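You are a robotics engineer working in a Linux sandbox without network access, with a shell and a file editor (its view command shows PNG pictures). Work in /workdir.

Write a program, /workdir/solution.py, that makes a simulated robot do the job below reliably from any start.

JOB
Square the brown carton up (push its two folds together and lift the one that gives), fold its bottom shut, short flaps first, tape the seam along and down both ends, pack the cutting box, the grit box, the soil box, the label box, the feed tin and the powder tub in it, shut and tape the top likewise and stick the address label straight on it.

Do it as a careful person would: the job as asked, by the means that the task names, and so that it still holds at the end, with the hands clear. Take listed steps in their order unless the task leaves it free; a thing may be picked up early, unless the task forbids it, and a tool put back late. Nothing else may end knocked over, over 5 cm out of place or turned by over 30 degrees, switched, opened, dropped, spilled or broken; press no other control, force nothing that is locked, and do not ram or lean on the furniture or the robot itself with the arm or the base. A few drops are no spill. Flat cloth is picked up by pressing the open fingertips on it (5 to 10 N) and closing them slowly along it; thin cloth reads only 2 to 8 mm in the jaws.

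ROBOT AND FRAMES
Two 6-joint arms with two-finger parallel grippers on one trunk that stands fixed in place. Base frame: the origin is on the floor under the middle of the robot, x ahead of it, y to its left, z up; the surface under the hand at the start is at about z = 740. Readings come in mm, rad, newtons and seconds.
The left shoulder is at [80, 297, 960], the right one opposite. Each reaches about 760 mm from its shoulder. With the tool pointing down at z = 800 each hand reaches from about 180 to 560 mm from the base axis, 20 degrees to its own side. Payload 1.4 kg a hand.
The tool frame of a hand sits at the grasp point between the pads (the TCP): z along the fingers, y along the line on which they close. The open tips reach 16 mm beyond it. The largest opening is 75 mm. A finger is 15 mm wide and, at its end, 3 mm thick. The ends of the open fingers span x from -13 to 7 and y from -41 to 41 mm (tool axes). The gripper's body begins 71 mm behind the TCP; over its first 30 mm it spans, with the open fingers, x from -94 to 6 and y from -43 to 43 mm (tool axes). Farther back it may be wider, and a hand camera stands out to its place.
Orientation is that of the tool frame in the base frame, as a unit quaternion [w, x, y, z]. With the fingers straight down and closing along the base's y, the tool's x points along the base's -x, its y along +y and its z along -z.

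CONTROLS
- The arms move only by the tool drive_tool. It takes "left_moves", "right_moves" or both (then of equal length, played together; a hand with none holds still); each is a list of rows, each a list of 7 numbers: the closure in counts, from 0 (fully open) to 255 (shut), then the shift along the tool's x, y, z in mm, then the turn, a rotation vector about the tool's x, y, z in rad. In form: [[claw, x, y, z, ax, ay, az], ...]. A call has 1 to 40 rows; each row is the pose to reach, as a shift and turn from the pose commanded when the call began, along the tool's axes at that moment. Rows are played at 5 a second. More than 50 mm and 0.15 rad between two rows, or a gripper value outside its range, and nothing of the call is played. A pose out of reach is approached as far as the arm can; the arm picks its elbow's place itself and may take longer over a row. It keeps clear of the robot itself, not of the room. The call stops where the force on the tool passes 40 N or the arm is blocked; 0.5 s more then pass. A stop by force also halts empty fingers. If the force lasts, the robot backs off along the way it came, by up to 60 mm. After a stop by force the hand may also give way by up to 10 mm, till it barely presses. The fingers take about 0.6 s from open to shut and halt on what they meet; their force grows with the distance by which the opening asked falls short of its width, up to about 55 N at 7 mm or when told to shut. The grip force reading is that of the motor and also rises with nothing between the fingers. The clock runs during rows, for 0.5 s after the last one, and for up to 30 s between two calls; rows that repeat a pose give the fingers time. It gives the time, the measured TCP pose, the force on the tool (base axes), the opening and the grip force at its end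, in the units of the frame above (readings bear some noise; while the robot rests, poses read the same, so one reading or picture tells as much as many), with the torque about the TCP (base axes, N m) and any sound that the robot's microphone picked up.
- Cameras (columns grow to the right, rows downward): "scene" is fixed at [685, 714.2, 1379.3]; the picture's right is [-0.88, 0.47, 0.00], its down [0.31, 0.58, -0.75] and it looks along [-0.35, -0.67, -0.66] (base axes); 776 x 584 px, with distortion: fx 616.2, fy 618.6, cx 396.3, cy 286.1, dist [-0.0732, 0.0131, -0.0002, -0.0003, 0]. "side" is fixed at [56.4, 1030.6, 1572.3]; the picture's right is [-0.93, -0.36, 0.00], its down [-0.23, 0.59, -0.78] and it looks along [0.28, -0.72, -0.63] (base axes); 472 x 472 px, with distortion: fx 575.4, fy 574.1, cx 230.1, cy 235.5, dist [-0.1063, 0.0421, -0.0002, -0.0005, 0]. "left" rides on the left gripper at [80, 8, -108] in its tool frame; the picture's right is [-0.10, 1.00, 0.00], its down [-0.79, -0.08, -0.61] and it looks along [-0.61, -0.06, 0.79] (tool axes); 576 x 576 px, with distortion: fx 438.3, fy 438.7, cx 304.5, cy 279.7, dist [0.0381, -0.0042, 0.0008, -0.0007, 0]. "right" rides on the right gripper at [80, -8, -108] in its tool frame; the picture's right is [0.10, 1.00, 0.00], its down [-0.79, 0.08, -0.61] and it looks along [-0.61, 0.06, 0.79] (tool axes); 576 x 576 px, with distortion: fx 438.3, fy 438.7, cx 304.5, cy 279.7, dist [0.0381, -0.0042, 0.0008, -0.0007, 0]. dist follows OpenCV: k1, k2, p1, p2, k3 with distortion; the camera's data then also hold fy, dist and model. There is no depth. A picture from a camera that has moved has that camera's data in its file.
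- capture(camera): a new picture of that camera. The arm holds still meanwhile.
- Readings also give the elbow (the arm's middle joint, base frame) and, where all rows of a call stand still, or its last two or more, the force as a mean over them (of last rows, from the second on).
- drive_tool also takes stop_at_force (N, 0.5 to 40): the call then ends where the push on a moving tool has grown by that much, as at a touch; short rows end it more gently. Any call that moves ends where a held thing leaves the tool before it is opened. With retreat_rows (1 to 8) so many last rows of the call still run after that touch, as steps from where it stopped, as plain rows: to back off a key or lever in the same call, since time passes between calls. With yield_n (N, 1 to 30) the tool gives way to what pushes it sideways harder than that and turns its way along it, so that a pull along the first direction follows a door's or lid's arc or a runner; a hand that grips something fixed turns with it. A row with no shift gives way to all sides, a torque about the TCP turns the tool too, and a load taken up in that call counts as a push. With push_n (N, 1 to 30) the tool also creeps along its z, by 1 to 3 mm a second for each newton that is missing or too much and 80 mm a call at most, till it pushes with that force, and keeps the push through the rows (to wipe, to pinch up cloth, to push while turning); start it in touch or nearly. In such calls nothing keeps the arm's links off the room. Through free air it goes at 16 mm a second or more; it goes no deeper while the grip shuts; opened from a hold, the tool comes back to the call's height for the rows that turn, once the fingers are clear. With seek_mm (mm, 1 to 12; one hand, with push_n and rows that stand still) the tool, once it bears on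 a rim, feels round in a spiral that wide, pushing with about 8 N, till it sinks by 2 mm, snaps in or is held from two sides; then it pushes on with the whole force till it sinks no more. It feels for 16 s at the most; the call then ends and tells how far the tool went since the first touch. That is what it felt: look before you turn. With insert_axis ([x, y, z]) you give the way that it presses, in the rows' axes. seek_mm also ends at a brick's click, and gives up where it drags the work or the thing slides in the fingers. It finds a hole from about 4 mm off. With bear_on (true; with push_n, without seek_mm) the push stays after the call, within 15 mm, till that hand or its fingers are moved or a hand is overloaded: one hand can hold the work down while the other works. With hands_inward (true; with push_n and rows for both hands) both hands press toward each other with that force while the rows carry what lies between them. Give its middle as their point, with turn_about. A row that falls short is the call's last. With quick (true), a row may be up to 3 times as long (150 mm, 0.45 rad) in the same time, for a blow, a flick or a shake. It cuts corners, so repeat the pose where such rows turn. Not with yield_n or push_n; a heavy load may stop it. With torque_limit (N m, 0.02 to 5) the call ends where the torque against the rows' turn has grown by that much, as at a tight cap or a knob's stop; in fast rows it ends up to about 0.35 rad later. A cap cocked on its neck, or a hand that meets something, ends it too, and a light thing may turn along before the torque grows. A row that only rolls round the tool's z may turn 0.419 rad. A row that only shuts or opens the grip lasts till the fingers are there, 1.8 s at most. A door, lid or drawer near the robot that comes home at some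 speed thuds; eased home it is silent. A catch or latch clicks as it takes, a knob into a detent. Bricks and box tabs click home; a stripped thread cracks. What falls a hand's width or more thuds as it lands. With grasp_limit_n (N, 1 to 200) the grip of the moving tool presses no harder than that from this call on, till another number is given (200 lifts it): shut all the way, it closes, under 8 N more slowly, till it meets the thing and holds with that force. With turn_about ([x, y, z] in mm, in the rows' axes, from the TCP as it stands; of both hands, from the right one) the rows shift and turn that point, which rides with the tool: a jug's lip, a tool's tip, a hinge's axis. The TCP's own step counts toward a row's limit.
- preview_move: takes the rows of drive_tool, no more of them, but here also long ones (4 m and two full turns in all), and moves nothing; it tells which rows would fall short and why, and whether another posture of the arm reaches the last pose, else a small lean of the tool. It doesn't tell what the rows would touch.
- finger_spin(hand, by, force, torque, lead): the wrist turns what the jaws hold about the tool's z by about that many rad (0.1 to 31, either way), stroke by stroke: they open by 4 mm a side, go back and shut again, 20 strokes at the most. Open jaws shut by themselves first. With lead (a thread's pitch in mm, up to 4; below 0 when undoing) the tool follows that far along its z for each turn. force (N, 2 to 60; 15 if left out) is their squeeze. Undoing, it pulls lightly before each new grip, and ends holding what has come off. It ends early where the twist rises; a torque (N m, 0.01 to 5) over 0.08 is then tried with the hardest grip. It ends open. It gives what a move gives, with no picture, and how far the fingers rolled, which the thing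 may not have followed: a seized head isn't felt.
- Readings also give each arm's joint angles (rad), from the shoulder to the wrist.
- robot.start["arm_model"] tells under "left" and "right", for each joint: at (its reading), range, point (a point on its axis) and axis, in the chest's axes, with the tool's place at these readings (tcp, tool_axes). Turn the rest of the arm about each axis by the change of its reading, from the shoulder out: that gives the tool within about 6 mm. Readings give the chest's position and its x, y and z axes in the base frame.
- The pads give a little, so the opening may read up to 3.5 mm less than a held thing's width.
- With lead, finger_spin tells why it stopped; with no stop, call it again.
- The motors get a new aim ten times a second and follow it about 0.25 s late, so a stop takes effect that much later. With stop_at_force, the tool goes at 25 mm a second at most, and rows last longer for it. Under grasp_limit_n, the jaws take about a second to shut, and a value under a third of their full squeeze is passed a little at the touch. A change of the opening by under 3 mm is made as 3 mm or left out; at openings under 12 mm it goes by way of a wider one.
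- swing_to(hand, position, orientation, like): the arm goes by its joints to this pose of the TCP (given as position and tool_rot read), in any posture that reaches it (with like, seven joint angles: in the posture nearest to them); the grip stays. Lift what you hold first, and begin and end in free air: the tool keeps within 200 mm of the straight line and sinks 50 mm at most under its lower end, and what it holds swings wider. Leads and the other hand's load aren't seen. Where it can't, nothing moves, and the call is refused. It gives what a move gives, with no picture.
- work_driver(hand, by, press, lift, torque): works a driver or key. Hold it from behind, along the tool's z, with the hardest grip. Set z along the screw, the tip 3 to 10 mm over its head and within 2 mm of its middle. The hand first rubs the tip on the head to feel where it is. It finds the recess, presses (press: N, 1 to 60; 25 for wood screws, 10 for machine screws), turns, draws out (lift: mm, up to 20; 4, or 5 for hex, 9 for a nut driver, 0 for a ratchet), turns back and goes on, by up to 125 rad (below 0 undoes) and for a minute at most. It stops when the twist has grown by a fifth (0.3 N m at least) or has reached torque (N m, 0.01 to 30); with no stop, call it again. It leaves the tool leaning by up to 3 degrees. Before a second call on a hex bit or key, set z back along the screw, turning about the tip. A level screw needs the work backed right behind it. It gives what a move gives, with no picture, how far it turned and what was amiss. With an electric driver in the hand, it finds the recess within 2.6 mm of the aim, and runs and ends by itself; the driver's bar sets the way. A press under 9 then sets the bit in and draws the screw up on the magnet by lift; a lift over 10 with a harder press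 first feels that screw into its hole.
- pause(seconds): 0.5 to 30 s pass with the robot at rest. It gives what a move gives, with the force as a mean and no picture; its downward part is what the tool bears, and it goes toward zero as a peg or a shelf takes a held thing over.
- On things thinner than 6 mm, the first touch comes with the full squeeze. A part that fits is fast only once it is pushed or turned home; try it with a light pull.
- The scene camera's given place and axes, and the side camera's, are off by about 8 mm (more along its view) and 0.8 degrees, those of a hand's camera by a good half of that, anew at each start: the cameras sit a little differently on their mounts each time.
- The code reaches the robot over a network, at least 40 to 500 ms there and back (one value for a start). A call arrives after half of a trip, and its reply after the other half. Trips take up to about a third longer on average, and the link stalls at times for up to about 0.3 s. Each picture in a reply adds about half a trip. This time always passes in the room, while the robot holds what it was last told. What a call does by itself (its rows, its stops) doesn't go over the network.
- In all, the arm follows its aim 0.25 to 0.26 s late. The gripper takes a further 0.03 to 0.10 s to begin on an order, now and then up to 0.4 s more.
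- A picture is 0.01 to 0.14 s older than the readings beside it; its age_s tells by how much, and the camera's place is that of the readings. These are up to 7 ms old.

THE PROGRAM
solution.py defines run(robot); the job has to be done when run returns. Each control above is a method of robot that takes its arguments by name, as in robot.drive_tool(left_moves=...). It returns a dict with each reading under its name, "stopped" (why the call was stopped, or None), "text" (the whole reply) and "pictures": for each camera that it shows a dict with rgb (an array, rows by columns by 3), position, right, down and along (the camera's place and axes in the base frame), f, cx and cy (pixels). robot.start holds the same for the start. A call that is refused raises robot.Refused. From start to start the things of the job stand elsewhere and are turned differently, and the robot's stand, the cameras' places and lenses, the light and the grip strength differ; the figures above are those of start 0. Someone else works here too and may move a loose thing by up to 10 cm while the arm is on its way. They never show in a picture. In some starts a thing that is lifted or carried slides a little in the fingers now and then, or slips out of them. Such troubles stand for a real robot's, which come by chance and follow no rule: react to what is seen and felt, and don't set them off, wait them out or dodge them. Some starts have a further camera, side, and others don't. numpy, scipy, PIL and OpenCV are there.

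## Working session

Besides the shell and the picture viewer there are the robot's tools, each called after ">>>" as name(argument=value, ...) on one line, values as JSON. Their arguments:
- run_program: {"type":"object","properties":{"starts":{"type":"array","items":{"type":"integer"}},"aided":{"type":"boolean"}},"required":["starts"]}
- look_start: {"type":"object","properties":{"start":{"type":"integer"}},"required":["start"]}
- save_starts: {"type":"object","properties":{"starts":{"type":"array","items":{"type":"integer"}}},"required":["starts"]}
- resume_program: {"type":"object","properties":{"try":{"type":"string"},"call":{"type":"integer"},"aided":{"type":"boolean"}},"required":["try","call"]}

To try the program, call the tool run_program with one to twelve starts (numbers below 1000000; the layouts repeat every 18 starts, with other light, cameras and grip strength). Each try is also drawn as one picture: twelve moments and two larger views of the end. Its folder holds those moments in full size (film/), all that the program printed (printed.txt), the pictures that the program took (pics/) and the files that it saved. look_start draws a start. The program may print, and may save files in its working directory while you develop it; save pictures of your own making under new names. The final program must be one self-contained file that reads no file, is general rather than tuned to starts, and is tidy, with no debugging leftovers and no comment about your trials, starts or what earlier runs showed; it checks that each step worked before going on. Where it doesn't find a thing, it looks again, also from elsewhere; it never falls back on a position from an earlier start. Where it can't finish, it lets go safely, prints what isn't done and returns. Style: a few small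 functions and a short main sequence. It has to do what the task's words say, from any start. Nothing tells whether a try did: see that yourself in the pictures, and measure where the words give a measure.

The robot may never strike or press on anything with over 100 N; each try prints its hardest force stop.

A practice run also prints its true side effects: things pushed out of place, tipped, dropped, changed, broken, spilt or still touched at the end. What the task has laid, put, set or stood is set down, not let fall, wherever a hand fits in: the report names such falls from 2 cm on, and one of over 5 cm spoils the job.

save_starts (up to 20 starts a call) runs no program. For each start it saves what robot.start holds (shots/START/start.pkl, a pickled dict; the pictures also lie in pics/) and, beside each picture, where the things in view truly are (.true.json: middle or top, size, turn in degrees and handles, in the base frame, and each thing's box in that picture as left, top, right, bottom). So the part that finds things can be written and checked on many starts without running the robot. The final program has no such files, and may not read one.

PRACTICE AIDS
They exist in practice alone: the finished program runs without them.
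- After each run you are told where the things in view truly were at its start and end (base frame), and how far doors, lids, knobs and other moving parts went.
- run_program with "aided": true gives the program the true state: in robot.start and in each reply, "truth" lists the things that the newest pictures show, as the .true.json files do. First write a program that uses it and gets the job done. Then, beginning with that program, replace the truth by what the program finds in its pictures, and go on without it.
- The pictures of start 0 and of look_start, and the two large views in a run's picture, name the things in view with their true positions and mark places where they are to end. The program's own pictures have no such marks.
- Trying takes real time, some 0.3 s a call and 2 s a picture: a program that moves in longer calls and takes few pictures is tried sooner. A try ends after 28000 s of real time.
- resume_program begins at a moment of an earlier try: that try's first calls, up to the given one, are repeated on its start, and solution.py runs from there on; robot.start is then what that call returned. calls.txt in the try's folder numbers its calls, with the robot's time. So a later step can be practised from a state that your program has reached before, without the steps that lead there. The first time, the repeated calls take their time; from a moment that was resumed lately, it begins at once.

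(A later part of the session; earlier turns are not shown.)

View /workdir/pics/a.png

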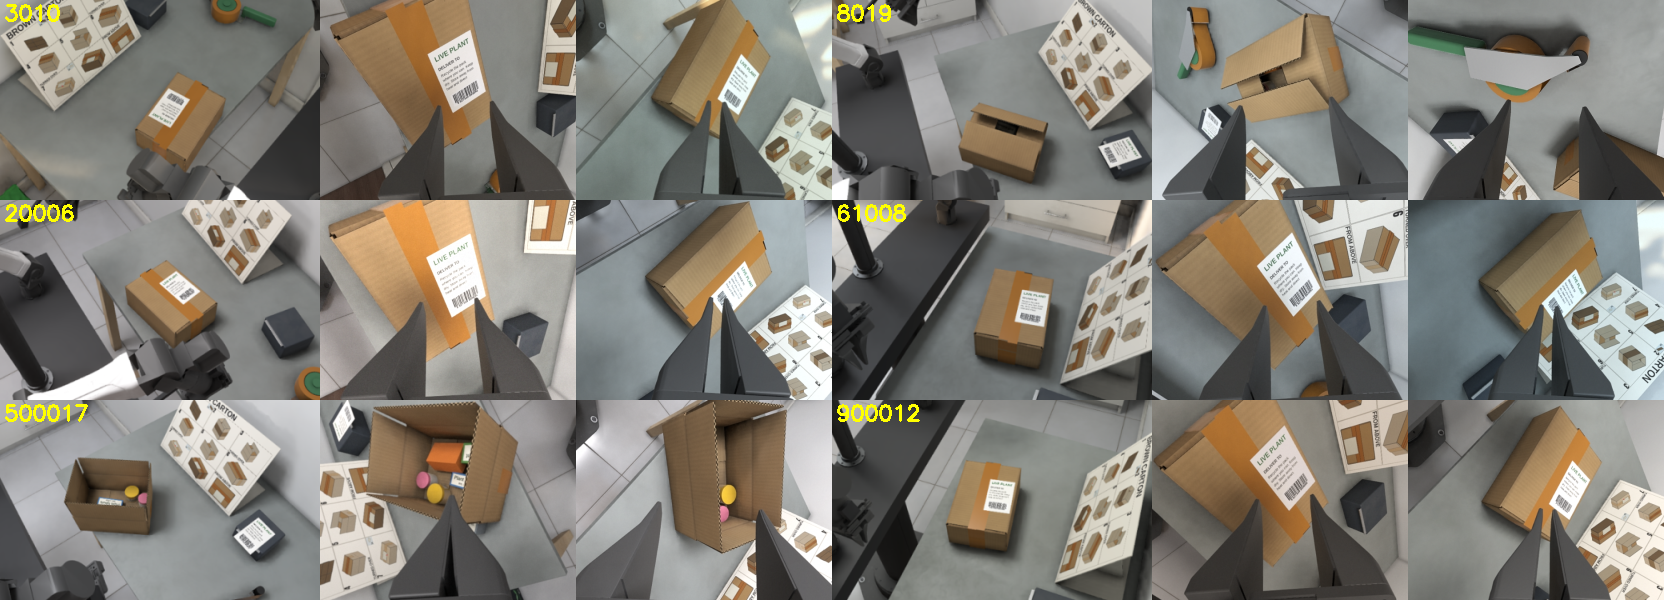

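View /workdir/runs/181_start500017/film.png

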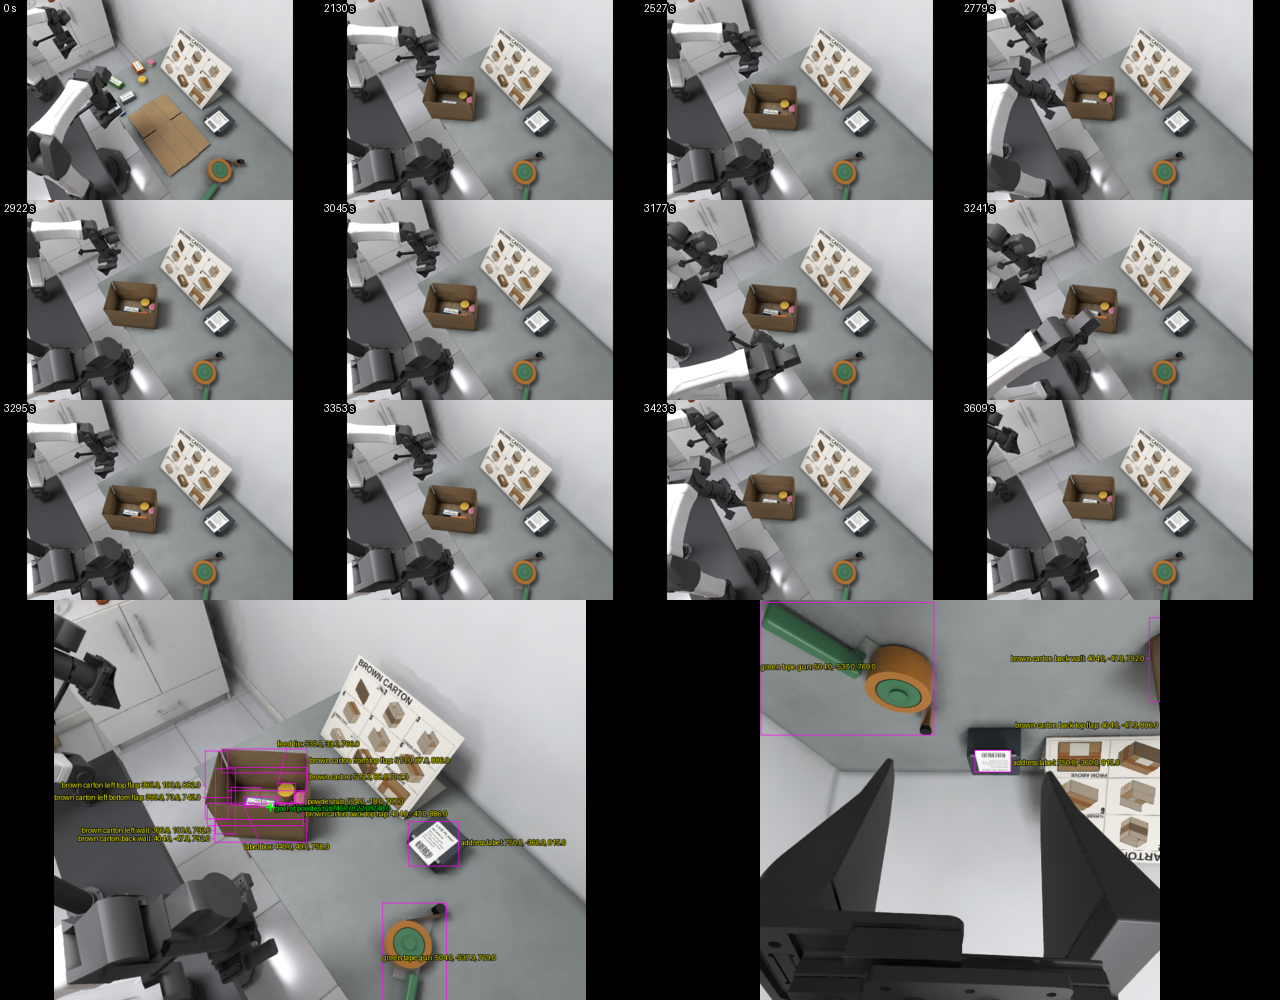

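View /workdir/runs/181_start8019/film.png

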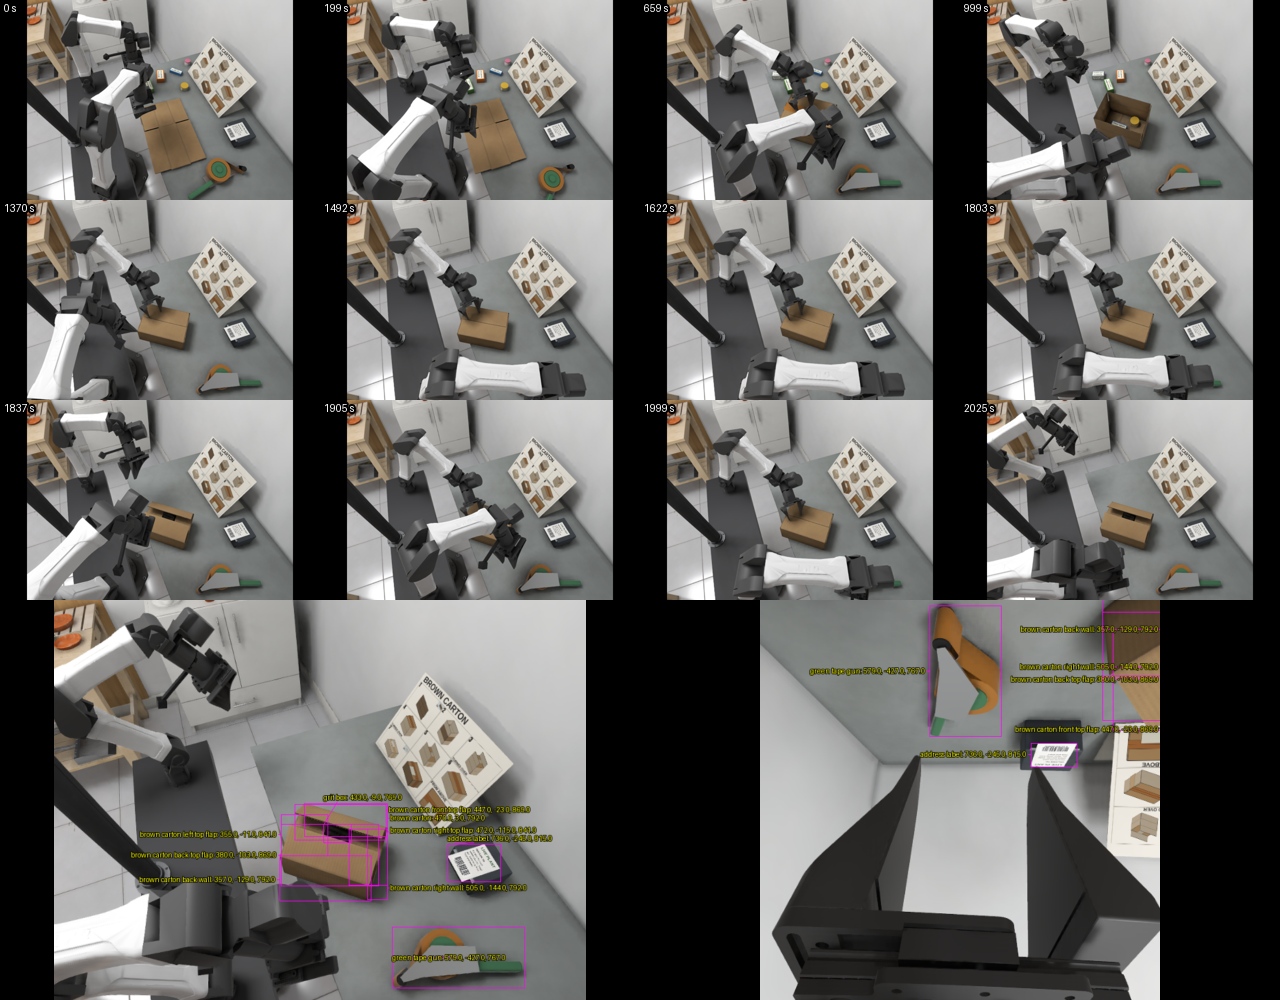

